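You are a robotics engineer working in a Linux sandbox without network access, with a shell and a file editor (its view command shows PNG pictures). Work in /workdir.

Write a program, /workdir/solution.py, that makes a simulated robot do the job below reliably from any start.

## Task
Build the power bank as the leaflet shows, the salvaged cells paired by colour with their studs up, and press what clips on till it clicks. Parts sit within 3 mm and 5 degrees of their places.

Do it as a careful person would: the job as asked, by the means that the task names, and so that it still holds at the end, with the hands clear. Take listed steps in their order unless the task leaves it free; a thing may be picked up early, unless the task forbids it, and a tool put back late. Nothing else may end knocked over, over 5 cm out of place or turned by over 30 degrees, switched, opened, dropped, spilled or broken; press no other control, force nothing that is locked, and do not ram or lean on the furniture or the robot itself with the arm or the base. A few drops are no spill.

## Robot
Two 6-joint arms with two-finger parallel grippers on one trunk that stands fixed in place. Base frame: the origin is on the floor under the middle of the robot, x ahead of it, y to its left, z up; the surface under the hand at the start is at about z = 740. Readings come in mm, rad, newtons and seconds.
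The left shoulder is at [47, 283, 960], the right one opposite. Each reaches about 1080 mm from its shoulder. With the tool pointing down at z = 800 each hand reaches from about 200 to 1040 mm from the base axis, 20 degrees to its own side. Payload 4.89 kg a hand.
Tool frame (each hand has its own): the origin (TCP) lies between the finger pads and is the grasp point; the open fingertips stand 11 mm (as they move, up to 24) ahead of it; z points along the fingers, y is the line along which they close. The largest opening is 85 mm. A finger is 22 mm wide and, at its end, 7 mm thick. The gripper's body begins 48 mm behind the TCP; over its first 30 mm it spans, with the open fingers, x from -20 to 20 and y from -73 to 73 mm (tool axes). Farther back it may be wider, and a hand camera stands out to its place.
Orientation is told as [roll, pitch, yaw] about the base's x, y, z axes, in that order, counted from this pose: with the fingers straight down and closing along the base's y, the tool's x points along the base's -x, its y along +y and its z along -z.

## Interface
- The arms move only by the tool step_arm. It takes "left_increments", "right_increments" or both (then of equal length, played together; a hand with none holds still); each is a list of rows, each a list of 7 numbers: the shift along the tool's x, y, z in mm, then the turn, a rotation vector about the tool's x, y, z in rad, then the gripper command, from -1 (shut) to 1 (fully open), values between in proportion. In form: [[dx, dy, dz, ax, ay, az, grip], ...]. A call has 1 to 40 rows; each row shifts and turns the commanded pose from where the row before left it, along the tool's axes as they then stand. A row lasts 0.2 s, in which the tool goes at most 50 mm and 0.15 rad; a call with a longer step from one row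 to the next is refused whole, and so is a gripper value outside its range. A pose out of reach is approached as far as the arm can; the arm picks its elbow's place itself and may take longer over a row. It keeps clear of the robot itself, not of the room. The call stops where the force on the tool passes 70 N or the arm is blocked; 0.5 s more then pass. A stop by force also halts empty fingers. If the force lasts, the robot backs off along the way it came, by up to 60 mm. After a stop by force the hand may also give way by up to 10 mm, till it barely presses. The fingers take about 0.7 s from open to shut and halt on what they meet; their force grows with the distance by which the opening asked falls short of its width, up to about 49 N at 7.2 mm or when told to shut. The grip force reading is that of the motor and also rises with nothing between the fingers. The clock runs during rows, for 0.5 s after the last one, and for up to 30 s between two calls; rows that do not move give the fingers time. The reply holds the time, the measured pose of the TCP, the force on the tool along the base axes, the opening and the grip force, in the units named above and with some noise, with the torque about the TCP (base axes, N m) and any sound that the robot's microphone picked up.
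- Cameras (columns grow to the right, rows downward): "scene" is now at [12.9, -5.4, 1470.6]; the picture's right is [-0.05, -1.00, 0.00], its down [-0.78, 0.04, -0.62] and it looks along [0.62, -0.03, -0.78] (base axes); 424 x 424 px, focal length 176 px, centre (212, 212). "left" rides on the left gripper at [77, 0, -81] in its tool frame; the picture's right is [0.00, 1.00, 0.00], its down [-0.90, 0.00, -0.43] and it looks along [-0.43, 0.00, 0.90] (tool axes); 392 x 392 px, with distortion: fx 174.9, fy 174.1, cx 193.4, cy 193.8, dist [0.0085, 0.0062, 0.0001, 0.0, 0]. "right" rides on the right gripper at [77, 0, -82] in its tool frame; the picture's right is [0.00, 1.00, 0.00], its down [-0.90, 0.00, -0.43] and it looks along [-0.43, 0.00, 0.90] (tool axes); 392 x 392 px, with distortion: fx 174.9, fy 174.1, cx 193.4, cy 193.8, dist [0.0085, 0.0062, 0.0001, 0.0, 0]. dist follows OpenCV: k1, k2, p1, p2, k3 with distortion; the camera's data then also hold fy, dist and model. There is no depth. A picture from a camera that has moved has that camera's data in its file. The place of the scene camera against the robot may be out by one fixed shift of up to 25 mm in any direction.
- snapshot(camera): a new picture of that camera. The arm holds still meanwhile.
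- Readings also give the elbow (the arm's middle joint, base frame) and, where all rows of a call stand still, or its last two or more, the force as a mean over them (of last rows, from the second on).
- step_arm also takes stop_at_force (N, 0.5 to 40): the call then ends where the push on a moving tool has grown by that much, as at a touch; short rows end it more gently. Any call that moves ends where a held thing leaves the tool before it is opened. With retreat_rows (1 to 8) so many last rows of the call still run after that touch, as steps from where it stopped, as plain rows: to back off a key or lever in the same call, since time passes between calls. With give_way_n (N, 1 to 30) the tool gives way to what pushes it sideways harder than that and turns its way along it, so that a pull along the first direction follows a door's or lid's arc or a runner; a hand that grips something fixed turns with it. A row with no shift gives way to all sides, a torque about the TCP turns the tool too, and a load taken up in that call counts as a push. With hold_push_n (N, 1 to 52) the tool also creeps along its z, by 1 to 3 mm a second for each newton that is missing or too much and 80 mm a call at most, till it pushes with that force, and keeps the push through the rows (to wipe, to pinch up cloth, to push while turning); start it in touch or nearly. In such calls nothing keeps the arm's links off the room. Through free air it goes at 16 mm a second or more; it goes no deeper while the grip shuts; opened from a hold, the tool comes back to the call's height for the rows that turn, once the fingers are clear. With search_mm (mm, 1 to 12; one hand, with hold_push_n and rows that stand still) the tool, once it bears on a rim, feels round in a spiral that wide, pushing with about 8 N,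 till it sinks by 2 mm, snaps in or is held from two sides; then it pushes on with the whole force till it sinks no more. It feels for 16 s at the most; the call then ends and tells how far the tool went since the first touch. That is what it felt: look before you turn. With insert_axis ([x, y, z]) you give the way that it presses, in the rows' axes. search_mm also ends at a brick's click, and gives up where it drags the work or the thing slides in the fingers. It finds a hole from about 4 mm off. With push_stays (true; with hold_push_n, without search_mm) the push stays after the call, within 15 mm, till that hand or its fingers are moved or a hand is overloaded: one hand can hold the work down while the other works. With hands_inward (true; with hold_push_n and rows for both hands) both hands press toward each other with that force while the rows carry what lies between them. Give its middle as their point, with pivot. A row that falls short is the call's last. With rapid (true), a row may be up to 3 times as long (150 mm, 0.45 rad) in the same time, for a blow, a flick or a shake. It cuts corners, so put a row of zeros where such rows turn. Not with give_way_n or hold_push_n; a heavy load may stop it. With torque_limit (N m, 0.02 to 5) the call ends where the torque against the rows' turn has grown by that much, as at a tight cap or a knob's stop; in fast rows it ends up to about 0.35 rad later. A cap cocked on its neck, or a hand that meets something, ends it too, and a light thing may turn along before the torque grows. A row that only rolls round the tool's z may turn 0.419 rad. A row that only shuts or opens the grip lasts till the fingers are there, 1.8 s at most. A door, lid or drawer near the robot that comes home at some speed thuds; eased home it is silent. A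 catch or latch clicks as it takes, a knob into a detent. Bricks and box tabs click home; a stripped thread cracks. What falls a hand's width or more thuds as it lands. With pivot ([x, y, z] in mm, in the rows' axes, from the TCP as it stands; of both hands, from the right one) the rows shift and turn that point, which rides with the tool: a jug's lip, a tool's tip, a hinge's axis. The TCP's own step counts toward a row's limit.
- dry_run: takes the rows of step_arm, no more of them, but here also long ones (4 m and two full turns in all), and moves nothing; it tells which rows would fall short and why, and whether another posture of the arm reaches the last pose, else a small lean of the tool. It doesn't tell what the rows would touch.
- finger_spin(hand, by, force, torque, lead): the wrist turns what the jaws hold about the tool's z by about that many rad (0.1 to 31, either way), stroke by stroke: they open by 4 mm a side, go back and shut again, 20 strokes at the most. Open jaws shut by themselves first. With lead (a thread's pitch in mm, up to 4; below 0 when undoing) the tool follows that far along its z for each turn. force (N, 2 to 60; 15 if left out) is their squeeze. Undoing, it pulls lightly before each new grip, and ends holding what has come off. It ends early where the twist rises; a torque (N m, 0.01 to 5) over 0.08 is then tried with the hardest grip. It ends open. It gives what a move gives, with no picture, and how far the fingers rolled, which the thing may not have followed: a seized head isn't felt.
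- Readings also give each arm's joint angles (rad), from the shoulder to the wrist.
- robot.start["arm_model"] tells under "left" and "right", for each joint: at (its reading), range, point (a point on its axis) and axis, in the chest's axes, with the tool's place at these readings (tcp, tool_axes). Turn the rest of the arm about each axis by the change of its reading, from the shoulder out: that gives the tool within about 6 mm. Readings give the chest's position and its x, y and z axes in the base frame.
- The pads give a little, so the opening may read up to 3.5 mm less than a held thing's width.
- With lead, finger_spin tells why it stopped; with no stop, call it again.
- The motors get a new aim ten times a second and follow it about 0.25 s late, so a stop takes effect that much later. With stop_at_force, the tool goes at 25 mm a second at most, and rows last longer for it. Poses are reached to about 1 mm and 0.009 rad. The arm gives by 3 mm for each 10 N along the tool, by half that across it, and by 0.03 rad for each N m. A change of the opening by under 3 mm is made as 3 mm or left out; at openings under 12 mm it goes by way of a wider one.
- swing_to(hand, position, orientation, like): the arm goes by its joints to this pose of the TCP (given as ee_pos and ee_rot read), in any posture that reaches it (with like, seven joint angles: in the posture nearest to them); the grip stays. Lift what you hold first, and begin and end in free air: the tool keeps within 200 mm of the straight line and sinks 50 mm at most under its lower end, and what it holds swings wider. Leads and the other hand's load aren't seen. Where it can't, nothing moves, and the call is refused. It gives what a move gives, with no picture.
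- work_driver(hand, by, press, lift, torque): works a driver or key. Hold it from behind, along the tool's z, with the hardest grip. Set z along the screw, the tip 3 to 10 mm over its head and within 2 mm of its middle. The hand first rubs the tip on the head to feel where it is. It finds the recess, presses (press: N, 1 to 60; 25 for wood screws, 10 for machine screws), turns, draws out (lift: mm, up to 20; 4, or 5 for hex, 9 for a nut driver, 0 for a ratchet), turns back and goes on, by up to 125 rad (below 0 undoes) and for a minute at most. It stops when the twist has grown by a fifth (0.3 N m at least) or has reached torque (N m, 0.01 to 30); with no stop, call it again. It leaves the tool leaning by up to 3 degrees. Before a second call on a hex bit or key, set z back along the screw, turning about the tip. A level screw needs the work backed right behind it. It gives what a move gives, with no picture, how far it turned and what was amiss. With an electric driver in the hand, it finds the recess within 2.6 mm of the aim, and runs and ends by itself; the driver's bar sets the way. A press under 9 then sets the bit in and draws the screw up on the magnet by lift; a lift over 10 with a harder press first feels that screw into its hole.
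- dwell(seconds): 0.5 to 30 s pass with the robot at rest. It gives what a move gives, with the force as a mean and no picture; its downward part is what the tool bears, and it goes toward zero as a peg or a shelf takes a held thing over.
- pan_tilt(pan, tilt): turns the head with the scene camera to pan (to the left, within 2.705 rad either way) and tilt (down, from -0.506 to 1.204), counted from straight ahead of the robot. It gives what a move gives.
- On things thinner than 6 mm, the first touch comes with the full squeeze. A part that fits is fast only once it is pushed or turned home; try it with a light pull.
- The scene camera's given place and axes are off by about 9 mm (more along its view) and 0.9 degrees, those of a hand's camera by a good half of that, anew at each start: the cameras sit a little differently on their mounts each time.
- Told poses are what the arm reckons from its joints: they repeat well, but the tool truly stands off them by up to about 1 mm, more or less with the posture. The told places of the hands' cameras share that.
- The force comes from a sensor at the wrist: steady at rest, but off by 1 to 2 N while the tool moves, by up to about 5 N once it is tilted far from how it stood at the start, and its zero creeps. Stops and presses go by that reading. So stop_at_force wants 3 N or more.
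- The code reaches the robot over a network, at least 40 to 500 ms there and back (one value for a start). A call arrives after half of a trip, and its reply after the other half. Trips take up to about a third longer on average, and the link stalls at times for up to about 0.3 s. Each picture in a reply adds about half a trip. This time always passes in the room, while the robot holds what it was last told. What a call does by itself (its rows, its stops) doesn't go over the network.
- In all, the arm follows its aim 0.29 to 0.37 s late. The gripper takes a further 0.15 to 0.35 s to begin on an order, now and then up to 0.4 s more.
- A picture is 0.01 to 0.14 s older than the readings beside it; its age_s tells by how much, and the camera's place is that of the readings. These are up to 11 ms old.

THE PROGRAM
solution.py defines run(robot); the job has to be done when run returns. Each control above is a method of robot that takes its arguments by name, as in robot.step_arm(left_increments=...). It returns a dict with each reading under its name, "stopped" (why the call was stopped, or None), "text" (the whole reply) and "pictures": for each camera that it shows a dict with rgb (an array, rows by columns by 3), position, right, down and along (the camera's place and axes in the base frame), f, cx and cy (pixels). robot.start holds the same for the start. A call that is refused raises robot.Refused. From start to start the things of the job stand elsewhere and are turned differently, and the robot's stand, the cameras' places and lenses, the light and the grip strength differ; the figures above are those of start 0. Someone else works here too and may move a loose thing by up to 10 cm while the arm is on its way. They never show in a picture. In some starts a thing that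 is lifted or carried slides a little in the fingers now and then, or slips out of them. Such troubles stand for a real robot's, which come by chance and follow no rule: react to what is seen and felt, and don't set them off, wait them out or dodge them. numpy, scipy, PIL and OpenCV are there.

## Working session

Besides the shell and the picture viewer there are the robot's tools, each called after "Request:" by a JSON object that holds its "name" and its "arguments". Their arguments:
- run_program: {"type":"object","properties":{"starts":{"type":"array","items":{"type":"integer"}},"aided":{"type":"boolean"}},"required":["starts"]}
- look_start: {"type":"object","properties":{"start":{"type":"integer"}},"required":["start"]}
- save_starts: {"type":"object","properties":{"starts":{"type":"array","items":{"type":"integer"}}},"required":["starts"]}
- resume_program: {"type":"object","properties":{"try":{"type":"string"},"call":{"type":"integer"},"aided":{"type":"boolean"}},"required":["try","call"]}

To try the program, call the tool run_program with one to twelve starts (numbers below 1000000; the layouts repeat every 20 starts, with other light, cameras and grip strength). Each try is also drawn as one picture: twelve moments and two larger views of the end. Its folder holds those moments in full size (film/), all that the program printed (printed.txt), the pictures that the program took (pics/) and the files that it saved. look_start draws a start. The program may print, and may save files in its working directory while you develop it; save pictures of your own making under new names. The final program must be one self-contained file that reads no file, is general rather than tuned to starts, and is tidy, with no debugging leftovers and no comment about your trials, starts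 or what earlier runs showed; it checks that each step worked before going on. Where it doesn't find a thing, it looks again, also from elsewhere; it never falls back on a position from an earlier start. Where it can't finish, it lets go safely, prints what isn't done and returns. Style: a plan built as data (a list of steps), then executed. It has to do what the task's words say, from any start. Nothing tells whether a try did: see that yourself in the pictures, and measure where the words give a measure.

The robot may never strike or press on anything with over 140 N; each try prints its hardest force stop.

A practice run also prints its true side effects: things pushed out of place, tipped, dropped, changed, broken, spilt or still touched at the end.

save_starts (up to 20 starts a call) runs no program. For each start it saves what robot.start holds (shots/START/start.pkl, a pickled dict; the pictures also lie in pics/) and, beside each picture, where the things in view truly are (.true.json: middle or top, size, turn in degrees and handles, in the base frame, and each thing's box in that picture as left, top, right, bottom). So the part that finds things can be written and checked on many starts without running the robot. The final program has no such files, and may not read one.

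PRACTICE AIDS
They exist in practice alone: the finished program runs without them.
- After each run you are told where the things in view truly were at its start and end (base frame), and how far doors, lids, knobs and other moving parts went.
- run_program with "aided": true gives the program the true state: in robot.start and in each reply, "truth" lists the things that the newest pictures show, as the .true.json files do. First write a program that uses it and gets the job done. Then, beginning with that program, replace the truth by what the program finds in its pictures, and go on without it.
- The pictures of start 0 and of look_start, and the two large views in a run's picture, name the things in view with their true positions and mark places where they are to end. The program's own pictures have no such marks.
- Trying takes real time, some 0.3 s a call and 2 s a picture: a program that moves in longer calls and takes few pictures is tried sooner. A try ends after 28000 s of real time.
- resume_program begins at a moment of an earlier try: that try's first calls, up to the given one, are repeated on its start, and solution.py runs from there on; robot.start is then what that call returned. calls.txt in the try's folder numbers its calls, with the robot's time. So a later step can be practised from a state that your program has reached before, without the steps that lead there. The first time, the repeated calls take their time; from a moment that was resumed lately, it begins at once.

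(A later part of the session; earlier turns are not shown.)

```bash
cd /workdir && cat src/5_*.py
```

```text
# ------------------------------------------------------------------------------------------- bench

SURVEYS = [[((760, 230, 1000), 0), ((530, 230, 1000), 0)],
           [((700, 380, 990), 35), ((500, 380, 990), 35), ((680, 60, 990), -35), ((480, 60, 990), -35)]]
BASE_AREA = np.array([(450, 850), (-300, 300)])
PARTS_AREAS = np.array([[(-260, 190), (-370, 440)], [(-340, 280), (-450, 520)]])    # about the base
CORE = Model(Solid(slab(8, 8, (-4, 4))))    # what no two things can share
PARK = (430, 480, 1020)
DETOURS = [(480, 150, 990), (600, 300, 1020)]
CALIBRATION = [(190, -85, 0, 0, 5), (230, -40, 0, -28, -10), (240, 0, 10, 0, -32), (230, 40, 0, 28, -10),
               (190, 85, 0, 0, 5), (220, 0, -25, 0, 0)]


@dataclass(eq=False)
class Part:
    """A loose part. While it is held, its body is given in the tool's axes."""
    kind: Kind
    body: Body
    grasp: Grasp = None
    quality: float = 1.     # of the match by which it was found; 1 once it has been seen from close by
    doubt: float = 12.      # how far off it may lie
    missed: bool = False    # whether the fingers have once come back from it empty

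    def seen_at(self, body):
        """Takes over a measured pose, but not a change of ends that no picture can show."""
        swapped = self.kind.ends_alike and apart(self.kind, body, self.body)[1] > 135
        self.body = flips(self.kind, body)[0] if swapped else body


@lru_cache(None)
def assembly(steps):
    """The base with the parts of these steps on it, leaving out what the cover hides."""
    names = [step.name for step in steps]
    shown = steps[names.index('cover'):] if 'cover' in names else steps
    return Model(*BASE.solids, *[Solid(s.corners + step.home, s.paint, s.mark)
                                 for step in shown for s in step.kind.model.solids], spacing=2)


class Bench:
    """Where everything is, and the ways to look at it and to get past it."""

    def __init__(self, robot):
        self.heard = Counter()
        self.hands = [Hand(robot, side, self.heard) for side in ('left', 'right')]
        self.robot, self.ground, self.fixed = robot, Ground(), []
        self.base, self.seen_by = None, None
        self.loose, self.done, self.false_leads = [], [], []

    def other(self, hand):
        return self.hands[hand is self.hands[0]]

    def nearest(self, point):
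        """Both hands, the one on whose side the point lies first."""
        return self.hands if point[1] >= 0 else self.hands[::-1]

    @property
    def to_do(self):
        return [step for step in PLAN if step not in self.done]

    @property
    def work(self):
        return Body(assembly(tuple(self.done)), self.base)

    def seat_of(self, step):
        return Body(step.kind.model, self.base @ pose(step.home))

    def things(self, *but):
        """All that stands on the ground."""
        work = [] if self.base is None or 'work' in but else [self.work]
        return self.fixed + work + [part.body for part in self.loose if part not in but]

    def floor(self):
        return [Body(TABLE, np.eye(4))] + ([Body(MAT, pose(self.ground.origin))] if self.fixed else [])

    def room(self, bodies, obstacles, within):
        return min((body.gap(other, within) for body in bodies for other in obstacles), default=within)

    def is_free(self, hand, T, margin):
        obstacles = self.things() + self.floor() + self.other(hand).bodies()
        return hand.reaches(T) and self.room(hand.bodies(T, WIDEST), obstacles, margin) >= margin

    def travel(self, hand, goal, opening=WIDEST):
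        """Takes the hand to the pose: straight where the way is clear, else over the top."""
        obstacles = self.things() + self.floor() + self.other(hand).bodies()
        start, widths = hand.pose, {round(hand.width), round(hand.width if hand.held else opening)}

        def is_clear(stops, most):
            for T in (T for a, b in zip([start] + stops, stops) for T in hand.way(a, b, 14)):
                margin = min(most, *(.2 * np.linalg.norm((T - end)[:3, 3]) - 1 for end in (start, goal)))
                bodies = [body for width in widths for body in hand.bodies(T, width)]
                if margin > 0 and (not hand.reaches(T) or self.room(bodies, obstacles, margin) < margin):
                    return False
            return True

        ways = [[goal]] + [[raised(start, height), raised(goal, height), goal] for height in (890, 940, 990)]
        ways += [[raised(start, 960), tool((x, hand.sign * y, z)), raised(goal, 960), goal] for x, y, z in DETOURS]
        choices = [(way, 15) for way in ways] + [(way, most) for most in (6, 1.5) for way in ways[2:]]
        stops = next((way for way, most in choices if is_clear(way, most)), None)
        if not stops:
            raise Trouble(f'the {hand.side} hand finds no clear way')
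        if not hand.held:
            hand.opening = opening
        hand.move(*stops)

    def park(self, hand):
        spot = np.array(PARK) * (1, hand.sign, 1)
        if np.linalg.norm(hand.pose[:3, 3] - spot) > 30:
            self.travel(hand, tool(spot))

    def snapshot(self, hand):
        view = View(self.robot.snapshot(camera=hand.side)['pictures'][hand.side], hand)
        view.hands = [h.bodies()[0] for h in self.hands]
        return view

    def look(self, hand, T):
        self.travel(hand, T)
        return self.snapshot(hand)

    def viewpoints(self, hand, target, things, used=(), distance=185):
        """Two poses, far apart and unlike those used, from which the hand's camera sees the target."""
        found = {}
        for yaw in (-60, 60, -30, 30, -95, 95, 0, -130, 130, -15, 15):
            if len(found) == 2 or any(abs(yaw - y) < 70 for y in found) or any(abs(yaw - y) < 30 for y in used):
                continue
            for more, pitch in product((0, 30, 60), (-12, 5)):
                T = aim(target, distance + more, yaw, pitch, 0, -4)
                eye = (T @ CAMERA)[:3, 3]
                in_view = all(body.cast(eye, unit([target - eye]))[0] > distance + more for body in things)
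                if in_view and self.is_free(hand, T, 12):
                    found[yaw] = T
                    break
        return found

    def views_of(self, hand, target, things, used=(), distance=185):
        """Pictures of the target from two sides, by their yaw."""
        self.park(self.other(hand))
        poses = self.viewpoints(hand, target, things, used, distance)
        order = sorted(poses, key=lambda yaw: -poses[yaw][:3, 0] @ hand.pose[:3, 0])
        return {yaw: self.look(hand, poses[yaw]) for yaw in order}

    def overview(self, round_):
        """Pictures of the whole bench from above; from other places in each round."""
        views = []
        for hand in self.hands:
            self.park(self.other(hand))
            views += [self.look(hand, tool(np.array(spot) * (1, hand.sign, 1), yaw * hand.sign))
                      for spot, yaw in SURVEYS[round_ % len(SURVEYS)]]
        return views

    def balance(self, views):
        """Takes the work board, the yellowest of the wide surfaces, as each camera's white."""
        points = grid(*[np.arange(low, high, 8) for low, high in ((450, 800), (-400, 400))], [MAT_Z])
        for hand in self.hands:
            colours = np.vstack([view.colours(points, self.things()) for view in views if view.camera is hand])
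            rank = np.argsort(colours[:, 2] / (colours[:, 1] + 1))
            hand.white = np.median(colours[rank[len(rank) // 10:len(rank) // 2]], axis=0)

    def measure_tint(self, views):
        """Measures how the table's hue differs from its paint in each camera; that holds for the other paints too."""
        strip = grid(np.arange(-65, -15, 8), np.arange(0, 340, 8), [0]) + MAT.low + self.ground.origin
        for hand in self.hands:
            colours = np.vstack([view.colours(strip, []) for view in views if view.camera is hand])
            if len(colours):
                hue = np.median(tones_of(colours, hand.white), axis=0) - np.mean(PAINTS['table'], axis=1)
                hand.tint = np.clip(hue, -.08, .08) * (0, 1, 1)

    def candidates(self, kind, views, area):
        """Rough matches of a kind of part within the area, the best first."""
        others, found = self.things(), []
        for spot in likely_spots(kind, views, area, self.ground, others):
            near = [v for v in views if len(v.colours(spot[None], self.fixed[len(NESTS):]))]
            near = sorted(near, key=lambda v: np.linalg.norm(v.eye - spot) + 5 * abs(angle(v.eye - spot, Z) - 30))[:3]
            for guess in guesses(kind, near, spot, 5 + .7 * kind.model.radius, self.ground, others)[:1] if near else []:
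                if guess.merit > -.1 * kind.model.radius ** 2:
                    body = fit_edges(guess.body, near, others, (5, 5, 3, 3, 3, 8), reaches=(3, 2, 1.5))
                    found.append(rate(body, near, self.ground, others))
        return sorted(found, key=lambda match: -match.quality)

    def find_base(self):
        """Finds the base and, with it as a gauge, how each camera sits on its hand. Gives the first pictures."""
        views = []
        for round_ in range(len(SURVEYS)):
            views += self.overview(round_)
            self.balance(views)
            for match in self.candidates(BASE_KIND, views, BASE_AREA)[:2]:
                if match.share > .3 and self.calibrate(upright(match.body)):
                    self.measure_tint(views)
                    return views
        raise Trouble('the base is not to be found')

    def calibrate(self, rough):
        for hand in self.hands[::-1]:
            self.park(self.other(hand))
            stances = [[aim(rough.centre, distance, yaw - hand.sign * more, *rest) for more in range(0, 91, 15)]
                       for distance, yaw, *rest in CALIBRATION]
            views = [self.look(hand, T) for ways in stances for T in [T for T in ways if hand.reaches(T)][:1]]
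            outline = fit_edges(Body(BASE.bare, rough.pose), views, [], (20, 20, .4, .01, .01, 10),
                                reaches=(14, 12, 10, 8, 6, 4, 3, 2), camera=hand)
            ways = [Body(BASE, outline.pose @ turn(Z, yaw)) for yaw in (0, 180)]
            match = max((rate(body, views, self.ground, []) for body in ways), key=lambda m: m.merit)
            if not match.sure:
                hand.mount = np.eye(4)
                return False
            rough = upright(fit_edges(upright(match.body), views, [], (20, 20, .02, .01, .01, 10), camera=hand))
            around = apply(rough.pose, grid(np.arange(-200, 200, 10), np.arange(-130, 130, 10), [0]))
            hand.white = np.median(np.vstack([view.colours(around, [rough]) for view in views]), axis=0)
        self.base, self.seen_by = rough.pose, hand
        self.ground = Ground(np.r_[rough.pose[:2, 3], MAT_Z])
        self.fixed = [Body(model, pose(self.ground.origin)) for model in (*NESTS, LEAFLET, OTHER_WORK)]
        return True

    def missing(self, kind):
        """How many parts of this kind are neither fitted nor known to lie about."""
        return sum(step.kind is kind for step in self.to_do) - sum(p.kind is kind for p in self.loose)

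    def take_stock(self, views, round_):
        """Finds, roughly, the parts that are missing: the plain cases first."""
        area = PARTS_AREAS[min(round_, 1)] + self.ground.origin[:2, None]
        self.loose = [part for part in self.loose if part.quality > .5]
        for least, kind in product((.38, .3), KINDS.values()):
            for match in self.candidates(kind, views, area) if self.missing(kind) else []:
                taken = self.room([Body(CORE, pose(match.body.centre))], self.things()[len(NESTS):], 3) <= 0
                tried = any(apart(kind, lead.body, match.body)[0] < 8 for lead in self.false_leads if lead.kind is kind)
                if self.missing(kind) and match.quality > least and match.share > .1 and not taken and not tried:
                    self.loose.append(Part(kind, match.body, quality=match.quality))

    def on_work(self, body):
        return (np.abs(apply(inv(self.base), body.centre)) < BASE.high + 5)[:2].all()

    def ground_of(self, body):
        """What the body lies on."""
        return Shelf(self.ground.origin, body.bottom) if self.on_work(body) else self.ground

    def around(self, part):
        """The things that may hide the part."""
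        return self.things(part, 'work') if part.kind.hollow and self.on_work(part.body) else self.things(part)

    def examine(self, part):
        """Looks at a part and its neighbours from close by. Gives the pictures, or none if it is not there."""
        spot, others, ground = part.body.centre, self.around(part), self.ground_of(part.body)
        hand = max(self.nearest(spot), key=lambda h: len(self.viewpoints(h, spot, others)))
        views, best = {}, Match(part.body, 0)
        for _ in range(2):
            views |= self.views_of(hand, spot, others, views)
            if views:
                best, *rest = recognise(part.kind, list(views.values()), spot, ground, others, part.doubt)
                if len(views) > 1 and best.sure and unrivalled(part.kind, best, rest):
                    break
        views, found = list(views.values()), best.sure
        if views and self.on_work(part.body) and part.kind is self.to_do[0].kind:
            fallen = askew(part.kind, self.seat_of(self.to_do[0]), views, ground, others)
            if fallen.likely and (not found or fallen.quality > best.quality + .15):
                best, found = fallen, True
        if not found:
            self.loose.remove(part)
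            self.false_leads.append(part)
            return []
        part.seen_at(best.body)
        part.quality, part.doubt = 1., 12.
        for neighbour in self.loose:
            if neighbour is not part and part.body.gap(neighbour.body, 50) < 50:
                match = recognise(neighbour.kind, views, neighbour.body.centre, self.ground, self.things(neighbour))[0]
                if match.sure:
                    neighbour.seen_at(match.body)
        return views

    def survey(self, views=(), first_round=0):
        """Looks over the bench, from more places as long as parts are missing. Doubtful finds are examined."""
        views = list(views)
        for round_ in range(first_round, first_round + len(SURVEYS)):
            if round_ > first_round or not views:
                views += self.overview(round_)
            self.take_stock(views, round_)
            for part in [part for part in self.loose if part.quality <= .5]:
                self.examine(part)
            if not any(self.missing(kind) for kind in KINDS.values()):
                break

    def search_work(self, kind):
        """Looks for the next part, which is missing, on top of the work. Failing that, its place is the next lead."""
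        lead, found = Part(kind, self.seat_of(self.to_do[0]), doubt=30), []
        if not kind.hollow:
            views = self.locate_work(self.nearest(self.work.centre)[0])
            for x in (-42, 0, 42):
                above = apply(self.base, grid([x], [-13, 0, 13], [200]))
                for level in {round(eye[2] - self.work.cast(eye, -Z[None])[0][0]) for eye in above}:
                    found += recognise(kind, views, above[1], Shelf(self.ground.origin, level), self.things(), 25)[:1]
        best = max(found, key=lambda match: match.merit, default=Match(lead.body, 0))
        self.loose.append(Part(kind, best.body) if best.sure else lead)

    def find(self, kind):
        """A loose part of this kind, with close pictures of it."""
        for round_ in range(4):
            if self.missing(kind):
                self.survey([], round_)
            if self.missing(kind):
                self.search_work(kind)
            parts = [part for part in self.loose if part.kind is kind]
            for part in sorted(parts, key=lambda p: np.linalg.norm(p.body.centre - self.work.centre))[:1]:
                views = self.examine(part)
                if views:
                    return part, views
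            if round_ == 1:
                self.loose, self.false_leads = [], []
        raise Trouble(f'the {kind.name} is not to be found')

    def locate_work(self, hand):
        """Measures the base's pose with this hand, looking farther afield if it has moved. Gives the pictures."""
        kind = Kind('base', self.work.model, [Z], 1, [])
        for round_ in range(len(SURVEYS) + 1):
            others = self.things('work')
            views = list(self.views_of(hand, self.work.centre, others, distance=200).values())
            others += [body for h in self.hands for body in h.bodies()[1:]]
            if views:
                work = fit_edges(self.work, views, others, (5, 5, .4, .02, .02, 3), reaches=(5, 4, 3, 2, 1.5, 1.5))
                match = rate(work, views, self.ground, others)
                if match.outline < .7:
                    match = max(match, recognise(kind, views, work.centre, self.ground, others, 25)[0],
                                key=lambda m: m.quality)
                if match.sure and match.body.pose[2, 2] > .99:
                    self.base, self.seen_by = upright(match.body).pose, hand
                    return views
            last, self.base = self.base, None
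            try:
                found = self.candidates(kind, self.overview(round_), PARTS_AREAS[0] + last[:2, 3:])
            finally:
                self.base = last
            if found:
                self.base = upright(found[0].body).pose
        raise Trouble('the base is not to be found')
```

```bash
cd /workdir && cat src/6_*.py
```

```text
# ------------------------------------------------------------------------------------------ skills

SQUEEZE = 3.                            # how far under a part's width the fingers are set to carry it
HOVER = 12.                             # how far over the work a part is held to line it up
ASIDE = [[(0, 0, 0), (0, 1.2, 0), (0, -1.2, 0), (1.2, 0, 0), (-1.2, 0, 0)],     # tries at entering: x, y and degrees
         [(0, 0, .8), (0, 0, -.8), (1.2, 1.2, 0), (-1.2, -1.2, 0), (1.2, -1.2, 0), (-1.2, 1.2, 0), (2.4, 0, 0),
          (-2.4, 0, 0)]]
ATTEMPTS = 10                           # at each step
PRESSES = ((12, 1.5), (24, 1.5), (34, 1.5), (40, 3.))   # force (N) and row length (mm) of ever firmer presses


def between_pads(part, T):
    """The part in the tool's axes, once the pads of the tool at T have centred and squared it."""
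    pads = shift(z=tip(part.grasp.width) - 5)
    off = inv(T @ pads) @ part.body.pose @ part.grasp.pose @ pads
    kept = pose(off[:3, 3] * (1, 0, 1), rot(rotvec(off) * Y))
    return Body(part.kind.model, pads @ kept @ inv(pads) @ inv(part.grasp.pose))


def uppermost(body):
    """The axis of the body that points most nearly up, in its own axes."""
    k = np.abs(body.pose[2, :3]).argmax()
    return np.eye(3)[k] * np.sign(body.pose[2, k])


def levelled(body):
    """The orientation in which the body lies flat on the side that is lowest now."""
    up = body.pose[:3, :3] @ uppermost(body)
    return turn(unit(np.cross(up, Z)), angle(up, Z)) @ pose(rotation=body.pose[:3, :3])


def improvised(part, pitches):
    """Holds on a part as it lies, by any two sides that are square to the pads, with the hand leaning so much."""
    model, up, found = part.kind.model, uppermost(part.body), []
    for yaw, pitch in product(range(0, 360, 30 if part.kind.spins == ROUND and up[2] else 90), pitches):
        frame = pose(model.centre) @ inv(standing_on(up)) @ turn(Z, yaw)
        length, _, height = np.abs(apply(inv(frame), model.corners)).max(0)
        deepest = max(height - 14, 1.3 - height + 11 * abs(np.sin(pitch * DEG)))
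        for along, lift in product(length * np.array([0, .5, -.5, 1, -1]), (0, 1.5, 3)):
            tips = frame @ tool((along, 0, deepest + lift), 0, pitch)
            x, y, z = apply(inv(tips), model.skin).T
            inner, outer = y[(abs(x) < 8) & (z < -2.5)], y[(abs(x) < 13) & (z < 2)]
            if len(inner) and np.ptp(outer) < min(np.ptp(inner) + .6, WIDEST - 6):
                middle, width = (inner.min() + inner.max()) / 2, np.ptp(inner)
                cost = lift + abs(pitch) / 10 + abs(along) / 5 + width / 20
                found.append(Grasp(tips @ shift(y=middle, z=-tip(width)), width, cost))
    return found


def meetings(giver, toward):
    """The giver's turns, set at the place where the hands meet, for a taker coming in this way (the giver's axes)."""
    def frame(a, b):
        return np.c_[unit(a + b), unit(a - b), unit(np.cross(a, b))]

    if abs(toward[2]) < .4:
        return [pose((550, 0, 905), frame(unit((0, -giver.sign, -1)), unit((0, giver.sign, -1))) @ frame(Z, toward).T)]
    return [shift(590, 0, 1045) @ turn(Z, yaw) @ turn(X, -90 * giver.sign) @ turn(Z, roll) @ DOWN
            for yaw, roll in product((38, -38), (0, 50, -50)) if toward[2] < -.9]


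class Builder(Bench):
    """Picks, passes, fits and checks parts."""

    def __init__(self, robot):
        super().__init__(robot)
        self.stuck = set()      # the steps whose parts do not go home from where they stand
        self.unsure = []        # those whose parts may have come off again

    @property
    def clicked(self):
        """Whether the part that is being fitted has been heard to click."""
        return self.heard['click'] > 0

    # ---- planning

    def clearance(self, hand, T, opening, obstacles, back=(0, 8, 16, 30, 45)):
        """The room that the open hand has on its way in to T."""
        if not hand.reaches(T, T @ shift(z=-60)):
            return -9
        return self.room([Body(gripper(round(opening)), T @ shift(z=-b)) for b in back], obstacles, 8)

    def picks(self, part, grasps_, steepest=8, others=None):
        """The ways to take the part as it lies: (hand, grasp, opening), the best first."""
        found, others = [], self.things(part) if others is None else others
        for grasp, hand in product(grasps_, self.hands):
            T = part.body.pose @ grasp.pose
            if angle(T[:3, 2], -Z) > steepest or self.clearance(hand, T, grasp.width, self.floor(), [0]) < .7:
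                continue
            for spare in (14, 8):
                opening = min(WIDEST, grasp.width + spare)
                room = min(self.clearance(hand, T, opening, others), self.clearance(hand, T, grasp.width, others, [0]))
                if room > 1.2:
                    far_side = max(0., -hand.sign * T[1, 3])
                    cost = abs(hand.posture(T)[1]) / 30 + far_side / 20 + (8 - room) + (14 - spare) / 2 + grasp.cost
                    found.append((cost, hand, grasp, opening))
                    break
        return [pick[1:] for pick in sorted(found, key=lambda pick: pick[0])]

    def placings(self, step, hand, held, width):
        """The tool's poses that put the held part home, the easiest first."""
        found, obstacles = [], self.things(*[p for p in self.loose if p.kind is step.kind])
        for k in range(step.kind.spins):
            T = self.base @ pose(step.home) @ turn(Z, 360 * k / step.kind.spins) @ inv(held)
            room = self.clearance(hand, shift(z=step.slides) @ T, width + 6, obstacles, [0, 20])
            if room > -1 and hand.reaches(shift(z=step.entry + 30) @ T):
                found.append((abs(hand.posture(T)[1]) / 30 - min(room, 3), T))
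        return [T for _, T in sorted(found, key=lambda f: f[0])]

    def can_fit(self, step, hand, grasp):
        return not grasp.interim and bool(self.placings(step, hand, inv(grasp.pose), grasp.width))

    def passes(self, step, giver, held, width):
        """The ways to pass the held part on, so that it gets nearer to upright: (giver's pose, taker's grasp)."""
        taker, found = self.other(giver), []
        for grasp in [grasp for grasp in step.kind.grasps if grasp.from_above or grasp.interim and held[2, 2] > .9]:
            toward, ways = (held @ grasp.pose)[:3, 2], []
            for meeting in meetings(giver, toward):
                T = meeting @ pose(-apply(held, step.kind.model.centre))
                taking = T @ held @ grasp.pose
                if giver.reaches(T, T @ shift(z=-60)) and taker.reaches(taking, taking @ shift(z=-60)):
                    ways.append((abs(taker.posture(taking)[1]) + abs(giver.posture(T)[1]), T, taking))
            for strain, T, taking in sorted(ways, key=lambda way: way[0])[:1]:
                room = min(self.clearance(taker, taking, grasp.width + 14, [Body(gripper(round(width) + 8), T)]),
                           self.clearance(taker, taking, grasp.width, [Body(gripper(round(width)), T)], [0]))
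                if room > (1.2 if grasp.interim else 2) and (grasp.interim or self.can_fit(step, taker, grasp)):
                    found.append((strain - 20 * room + 300 * grasp.interim, T, grasp))
        return [way[1:] for way in sorted(found, key=lambda way: way[0])]

    def leads_home(self, step, hand, grasp):
        """Whether the part, held like this, can be fitted at once or passed on."""
        if grasp.from_above:
            return self.can_fit(step, hand, grasp)
        return bool(self.passes(step, hand, inv(grasp.pose), grasp.width))

    def free_spots(self, near, radius):
        """Points on the work board with room around them, the roomiest and nearest first."""
        spots = grid(np.arange(-130, 160, 20), np.arange(-320, 321, 20), [0]) + self.ground.origin
        spots = spots[self.ground.beyond(spots) < -radius - 5]
        room = np.min([np.linalg.norm((spots - spots.clip(*body.bounds))[:, :2], axis=1) - radius
                       + 40 * (body.top < MAT_Z + 15) for body in self.things()], axis=0)
        return spots[np.argsort(np.linalg.norm((spots - near)[:, :2], axis=1) / 10 - np.minimum(room, 70))[:40]]

    def layings(self, hand, held, width, rotation):
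        """The tool's poses that leave the held body on a free spot in this orientation, at any heading."""
        obstacles, spots = self.things(), self.free_spots(hand.pose[:3, 3], held.model.radius)
        for spot, yaw in product(spots, (0, 45, -45, 90, -90, 135, -135, 180)):
            lying = self.ground.lay(held.model, turn(Z, yaw) @ rotation, spot)
            T = lying.pose @ inv(held.pose)
            T = shift(z=max(0., MAT_Z + .7 - Body(gripper(round(width)), T).bottom)) @ T
            if self.clearance(hand, T, width + 10, obstacles) > 5 and self.room([lying], obstacles, 9) > 8:
                yield T

    # ---- handling

    def close_on(self, hand, part, grasp):
        """Shuts the fingers on the part and checks its width."""
        part.grasp = grasp
        held = between_pads(part, hand.pose)
        hand.grip(grasp.width - SQUEEZE)
        width = hand.width
        if not hand.opening + 1.4 < width < grasp.width + 2.5:
            hand.grip(min(WIDEST, max(width, grasp.width) + 10))
            hand.move(hand.pose @ shift(z=-50), step=15)
            raise Trouble(f'the fingers did not close on the {part.kind.name}')
        hand.held = Part(part.kind, held, grasp)

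    def let_go(self, hand, spare, back):
        """Opens the fingers and draws them straight back."""
        hand.held = None
        hand.grip(min(WIDEST, hand.width + spare))
        hand.move(hand.pose @ shift(z=-back), step=15)

    def pick(self, part, views, hand, grasp, opening):
        self.park(self.other(hand))
        T, ground = part.body.pose @ grasp.pose, self.ground_of(part.body)
        above = T @ shift(z=-max(30, tip(opening) + 15 - apply(inv(grasp.pose), part.kind.model.corners)[:, 2].min()))
        self.travel(hand, above, opening)
        hand.settle(above)
        struck = hand.feel(T, 6)
        view, others = self.snapshot(hand), self.around(part)
        seen = rate(fit_edges(part.body, [view], others, (3, 3, .3, .02, .02, 3)), [view], ground, others)
        gone = seen.absent or apart(part.kind, seen.body, part.body)[0] > 3
        if struck or gone and not part.missed:
            part.missed = True
            hand.move(above, step=15)
            raise Trouble(f'the {part.kind.name} is not between the fingers')
        if not gone:
            part.body = fit_edges(part.body, views + [view], others, ground.freedom(part.body))
        self.close_on(hand, part, grasp)
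        self.loose.remove(part)
        lift = self.work.top + 10 - part.body.bottom if self.on_work(part.body) else 0
        hand.move(shift(z=max(30, lift)) @ hand.pose, step=8)

    def set_down(self, hand, rotation=None):
        """Leaves the held part on a free spot at any heading: in this orientation, or with the fingers down."""
        part = hand.held
        rotation = levelled(part.body.moved(DOWN)) if rotation is None else rotation
        T = next(self.layings(hand, part.body, part.grasp.width, rotation), None)
        if T is None:
            raise Trouble(f'there is no room to lay the {part.kind.name} down')
        self.travel(hand, shift(z=30) @ T)
        hand.feel(shift(z=-1) @ T, 4, step=3)
        left, radius = part.body.moved(T), part.kind.model.radius
        self.loose.append(Part(part.kind, self.ground.lay(left.model, levelled(left), left.centre),
                               doubt=12 + radius * (lean(left) > 5)))
        self.let_go(hand, 10, radius + 30)

    def shift_aside(self, part, views, may_clear=True):
        """Moves a part that leans or is hemmed in to a free spot; or else a neighbour that is in the way."""
        holds = improvised(part, (0, 15, -15, 30, -30))
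        for pick in self.picks(part, holds, 45)[:1]:
            rotation = levelled(part.body)
            self.pick(part, views, *pick)
            return self.set_down(pick[0], rotation)
        for other in sorted(self.loose, key=lambda p: p.body.gap(part.body, 99))[:4] if may_clear else []:
            if other is not part and self.picks(part, holds, 45, self.things(part, other)):
                views = self.examine(other)
                return self.shift_aside(other, views, False) if views else None
        raise Trouble(f'the fingers cannot get at the {part.kind.name}')

    def pass_on(self, step, giver):
        """Passes the held part to the other hand."""
        taker, held = self.other(giver), giver.held
        ways = self.passes(step, giver, held.body.pose, held.grasp.width)
        if not ways:
            raise Trouble(f'the {step.name} cannot be passed on as it is held')
        T, grasp = ways[0]
        self.travel(giver, T)
        part = Part(held.kind, held.body.moved(giver.pose))
        stances = [part.body.pose @ grasp.pose @ shift(z=-75) @ turn(Z, roll) for roll in (-70, -40, 0, 40, 70)]
        stances = [stance for stance in stances if self.is_free(taker, stance, 10)]
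        if not stances:
            raise Trouble(f'the {step.name} cannot be seen as it is held')
        views = [self.look(taker, stance) for stance in stances[:1] + stances[-1:]]
        axes = giver.pose[:3, :3]
        fits = [fit_edges(part.body, views, [], (4, 3, 4, 1.5, 6, 1.5), axes, (6, 4, 3, 2, 1.5, 1.5))]
        fits += [fit_edges(part.body.moved(pose(slide * axes[:, 2])), views, [], (4, 3, 4, 3, 6, 3), axes,
                           (10, 8, 6, 5, 4, 3, 2, 1.5, 1.5)) for slide in (5, 10)]
        match = max((rate(body, views, self.ground, []) for body in fits),
                    key=lambda m: m.quality + .12 * (m.body is fits[0]))
        part.body = match.body
        if not match.sure and match.outline < .7 or seems_reversed(part.kind, match, views, self.ground, [], 1.03):
            raise Trouble(f'the {step.name} is not held as it should be')
        taking = part.body.pose @ grasp.pose
        self.travel(taker, taking @ shift(z=-50), min(WIDEST, grasp.width + 14))
        taker.settle(taking @ shift(z=-50))
        if taker.feel(taking, 6):
            taker.move(taking @ shift(z=-60), step=15)
            raise Trouble(f'the fingers struck the {step.name}')
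        self.close_on(taker, part, grasp)
        self.let_go(giver, 12, 60)
        self.park(giver)

    def fetch(self, step):
        """Gets the part into a hand, held from above, unless it has come to lie in its place. Gives the hand."""
        for _ in range(6):
            part, views = self.find(step.kind)
            seat = self.seat_of(step)
            if np.linalg.norm((part.body.centre - seat.centre) / (1.5, 1.5, 4)) < 1 \
                    and apart(step.kind, part.body, seat)[1] < 4 and step not in self.stuck:
                self.loose.remove(part)
                return self.nearest(seat.centre)[0]
            self.heard['click'] = 0
            picks = self.picks(part, [g for g in part.kind.grasps if lean(part.body) < 3 or not g.from_above], 16)
            hand, grasp, opening = next((pick for pick in picks if self.leads_home(step, *pick[:2])), [None] * 3)
            if not hand or part.kind.hollow and self.on_work(part.body):
                self.shift_aside(part, views)
                continue
            fitter = hand if grasp.from_above else self.other(hand)
            if self.seen_by is not fitter:
                self.locate_work(fitter)
            self.pick(part, views, hand, grasp, opening)
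            if fitter is not hand:
                self.pass_on(step, hand)
            if not fitter.held.grasp.interim:
                return fitter
            self.set_down(fitter)
        raise Trouble(f'the {step.name} does not lie so that it can be taken')

    # ---- fitting

    @contextmanager
    def counted_in(self, step):
        """Counts the part as a piece of the work meanwhile."""
        self.done.append(step)
        try:
            yield
        finally:
            self.done.pop()

    def press(self, hand, presses=PRESSES):
        """Presses ever more firmly till it clicks."""
        T, clicks = hand.pose, self.heard['click']
        for force, row in presses:
            if self.heard['click'] == clicks:
                hand.feel(shift(z=-32) @ T, force, row)
        if self.heard['click'] == clicks:
            hand.play([hand.pose] * 3)

    def line_up(self, step, hand, located=False):
        """Brings the held part over its place and measures both in one picture. Gives the tool's pose at home."""
        held = hand.held
        goals = self.placings(step, hand, held.body.pose, held.grasp.width)
        if not goals:
            raise Trouble(f'the {step.name} cannot be fitted as it is held')
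        seat = inv(self.base) @ goals[0] @ held.body.pose
        self.travel(hand, shift(z=step.entry + HOVER) @ goals[0])
        views, body, axes = [self.snapshot(hand)], hand.bodies()[1], hand.pose[:3, :3]
        firm = fit_edges(body, views, [], (.3, .7, .7, 1, .4, .5), axes)
        slid = fit_edges(body, views, [], (.3, .7, 5, 1, .4, .5), axes, (8, 6, 4, 3, 2, 1.5))
        held.body = (slid if firm.centre[2] - slid.centre[2] > 2 else firm).moved(inv(hand.pose))
        others = self.things('work') + hand.bodies()[1:]
        work = fit_edges(self.work, views, others, (.7, .7, .1, .02, .02, .4))
        if not located and rate(work, views, self.ground, others).absent:
            self.locate_work(hand)
            return self.line_up(step, hand, True)
        self.base = upright(work).pose
        return self.base @ seat @ inv(held.body.pose)

    def lower(self, step, hand, T):
        """Feels the way down to T, more firmly the farther the part has entered. Tells whether it got there."""
        def height():
            return hand.pose[2, 3] - T[2, 3]

        hand.settle(shift(z=step.entry + 3) @ T)
        hand.feel(shift(z=step.slides or -4) @ T, 5, step=3 if step.entry > 20 else 2)
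        for force, entered in ((12, step.entry - 2), (24, min(8, step.entry - 4))):
            if step.slides + 3 < height() < entered:
                hand.feel(shift(z=step.slides or -4 - force / 3) @ T, force, step=2)
        return height() < step.slides + 3.5

    def insert(self, step, hand):
        """Puts the held part into its place, trying a little to each side if need be, presses it and lets go."""
        held, presses = hand.held, 0
        self.stuck.discard(step)
        for tries in ASIDE:
            T = self.line_up(step, hand)
            for x, y, degrees in tries:
                entered = self.lower(step, hand, T @ shift(x, y) @ turn(Z, degrees))
                if entered and not step.slides and not self.clicked:
                    hand.grip(0)
                    self.press(hand, PRESSES if step.clicks else PRESSES[:2])
                    presses += 1
                down = hand.pose[2, 3] - T[2, 3] < step.slides + 3.5
                if self.clicked or down and (not step.clicks or presses > 3):
                    above = -apply(held.body.pose, held.kind.model.corners)[:, 2].min()
                    return self.let_go(hand, 6, max(30, above + tip(held.grasp.width) + 18))
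                hand.move(raised(hand.pose, T[2, 3] + step.entry + 4), step=10)
        raise Trouble(f'the {step.name} does not go in')

    def push_home(self, step, hand):
        """Presses on the part's top with the shut fingers till it is down."""
        top, clicks = apply(self.base, step.home) + step.kind.model.high[2] * Z, self.heard['click']
        T = tool(top, np.arctan2(hand.pose[1, 1], hand.pose[0, 1]) / DEG - 90) @ shift(z=-tip(0))
        with self.counted_in(step):
            self.park(self.other(hand))
            self.travel(hand, shift(z=step.slides + 8) @ T, 0)
        hand.feel(shift(z=-6) @ T, 8, step=3)
        if self.heard['click'] == clicks if step.clicks else hand.pose[2, 3] - T[2, 3] > 2.2:
            self.press(hand)
        down = -2.5 < hand.pose[2, 3] - T[2, 3] < 3 or step.clicks and self.heard['click'] > clicks
        hand.move(shift(z=30) @ T, step=15)
        if not down:
            self.stuck.add(step)
            raise Trouble(f'the {step.name} does not go down')

    def sits(self, step, hand):
        """Looks whether the part is in its place."""
        with self.counted_in(step):
            views = self.locate_work(hand)
        due, others = self.seat_of(step), self.things()
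        match = seated(due, views, self.ground, others)
        off, turned = apart(step.kind, match.body, due)
        return off < 2.9 and turned < 5 and match.likely \
            and not seems_reversed(step.kind, match, views, self.ground, others, 1.15)

    def finish(self, step, hand, push, must_click):
        """Checks a part that has been left in its place, pressing on it if need be, and counts it as done."""
        try:
            if push or not self.sits(step, hand):
                self.push_home(step, hand)
                if not self.sits(step, hand) and not self.clicked:
                    raise Trouble(f'the {step.name} does not sit in its place')
        except Trouble:
            self.loose.append(Part(step.kind, self.seat_of(step), doubt=20))
            raise
        if must_click and not self.clicked:
            seat = self.seat_of(step)
            self.loose.append(Part(step.kind, flips(step.kind, seat)[0] if step.kind.ends_alike else seat))
            self.stuck.add(step)
            raise Trouble(f'the {step.name} did not click')
        self.done.append(step)
        self.heard['click'] = 0

    def secure(self, hand):
        """Presses the uppermost clipped parts again whenever a clip has been heard to come off."""
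        for _ in range(12):
            if self.heard.pop('pop', 0):
                clipped = [step for step in self.done if step.clicks]
                self.unsure = [step for step in clipped if step.home[2] == clipped[-1].home[2]]
            if self.unsure:
                step = self.unsure.pop()
                self.done.remove(step)
                self.finish(step, hand, push=True, must_click=False)

    def fit(self, step):
        """Carries out one step of the plan."""
        hand = self.fetch(step)
        inserted = bool(hand.held)
        if inserted:
            self.insert(step, hand)
        push = not inserted or step.slides > 0 or step.clicks and not self.clicked
        self.finish(step, hand, push, step.clicks)
        self.secure(hand)

    # ---- the whole job

    def free_hands(self):
        """Draws the hands up and lays down what they still hold."""
        for hand in self.hands:
            if hand.held and not hand.holds:
                fallen, seat = hand.bodies()[1], self.seat_of(self.to_do[0])
                lying = self.ground.lay(fallen.model, levelled(fallen), fallen.centre)
                if fallen.model is seat.model and np.linalg.norm((fallen.centre - seat.centre)[:2]) < 40:
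                    lying = seat
                self.loose.append(Part(hand.held.kind, lying, doubt=30))
                hand.held = None
            if hand.pose[2, 3] < 900:
                hand.move(shift(z=50) @ hand.pose, step=15)
        for hand in self.hands:
            if hand.held:
                self.park(self.other(hand))
                self.set_down(hand)

    def build(self):
        """Takes the steps in their order. One that goes wrong is begun anew, from what is then to be seen."""
        self.survey(self.find_base())
        failures, troubled = Counter(), False
        while self.to_do and failures[self.to_do[0]] < ATTEMPTS:
            step = self.to_do[0]
            try:
                if troubled:
                    self.seen_by = None
                    self.free_hands()
                self.fit(step)
                troubled = False
            except Trouble as trouble:
                print(f'{step.name}: {trouble}')
                failures[step] += 1
                troubled = True


def run(robot):
    builder = Builder(robot)
    for stage in (builder.build, builder.free_hands, *[partial(builder.park, hand) for hand in builder.hands]):
        try:
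            stage()
        except (Trouble, robot.Refused) as trouble:
            print(trouble)
    left = [step.name for step in builder.to_do]
    print('Not done: ' + ', '.join(left) if left else 'The power bank is built.')
```

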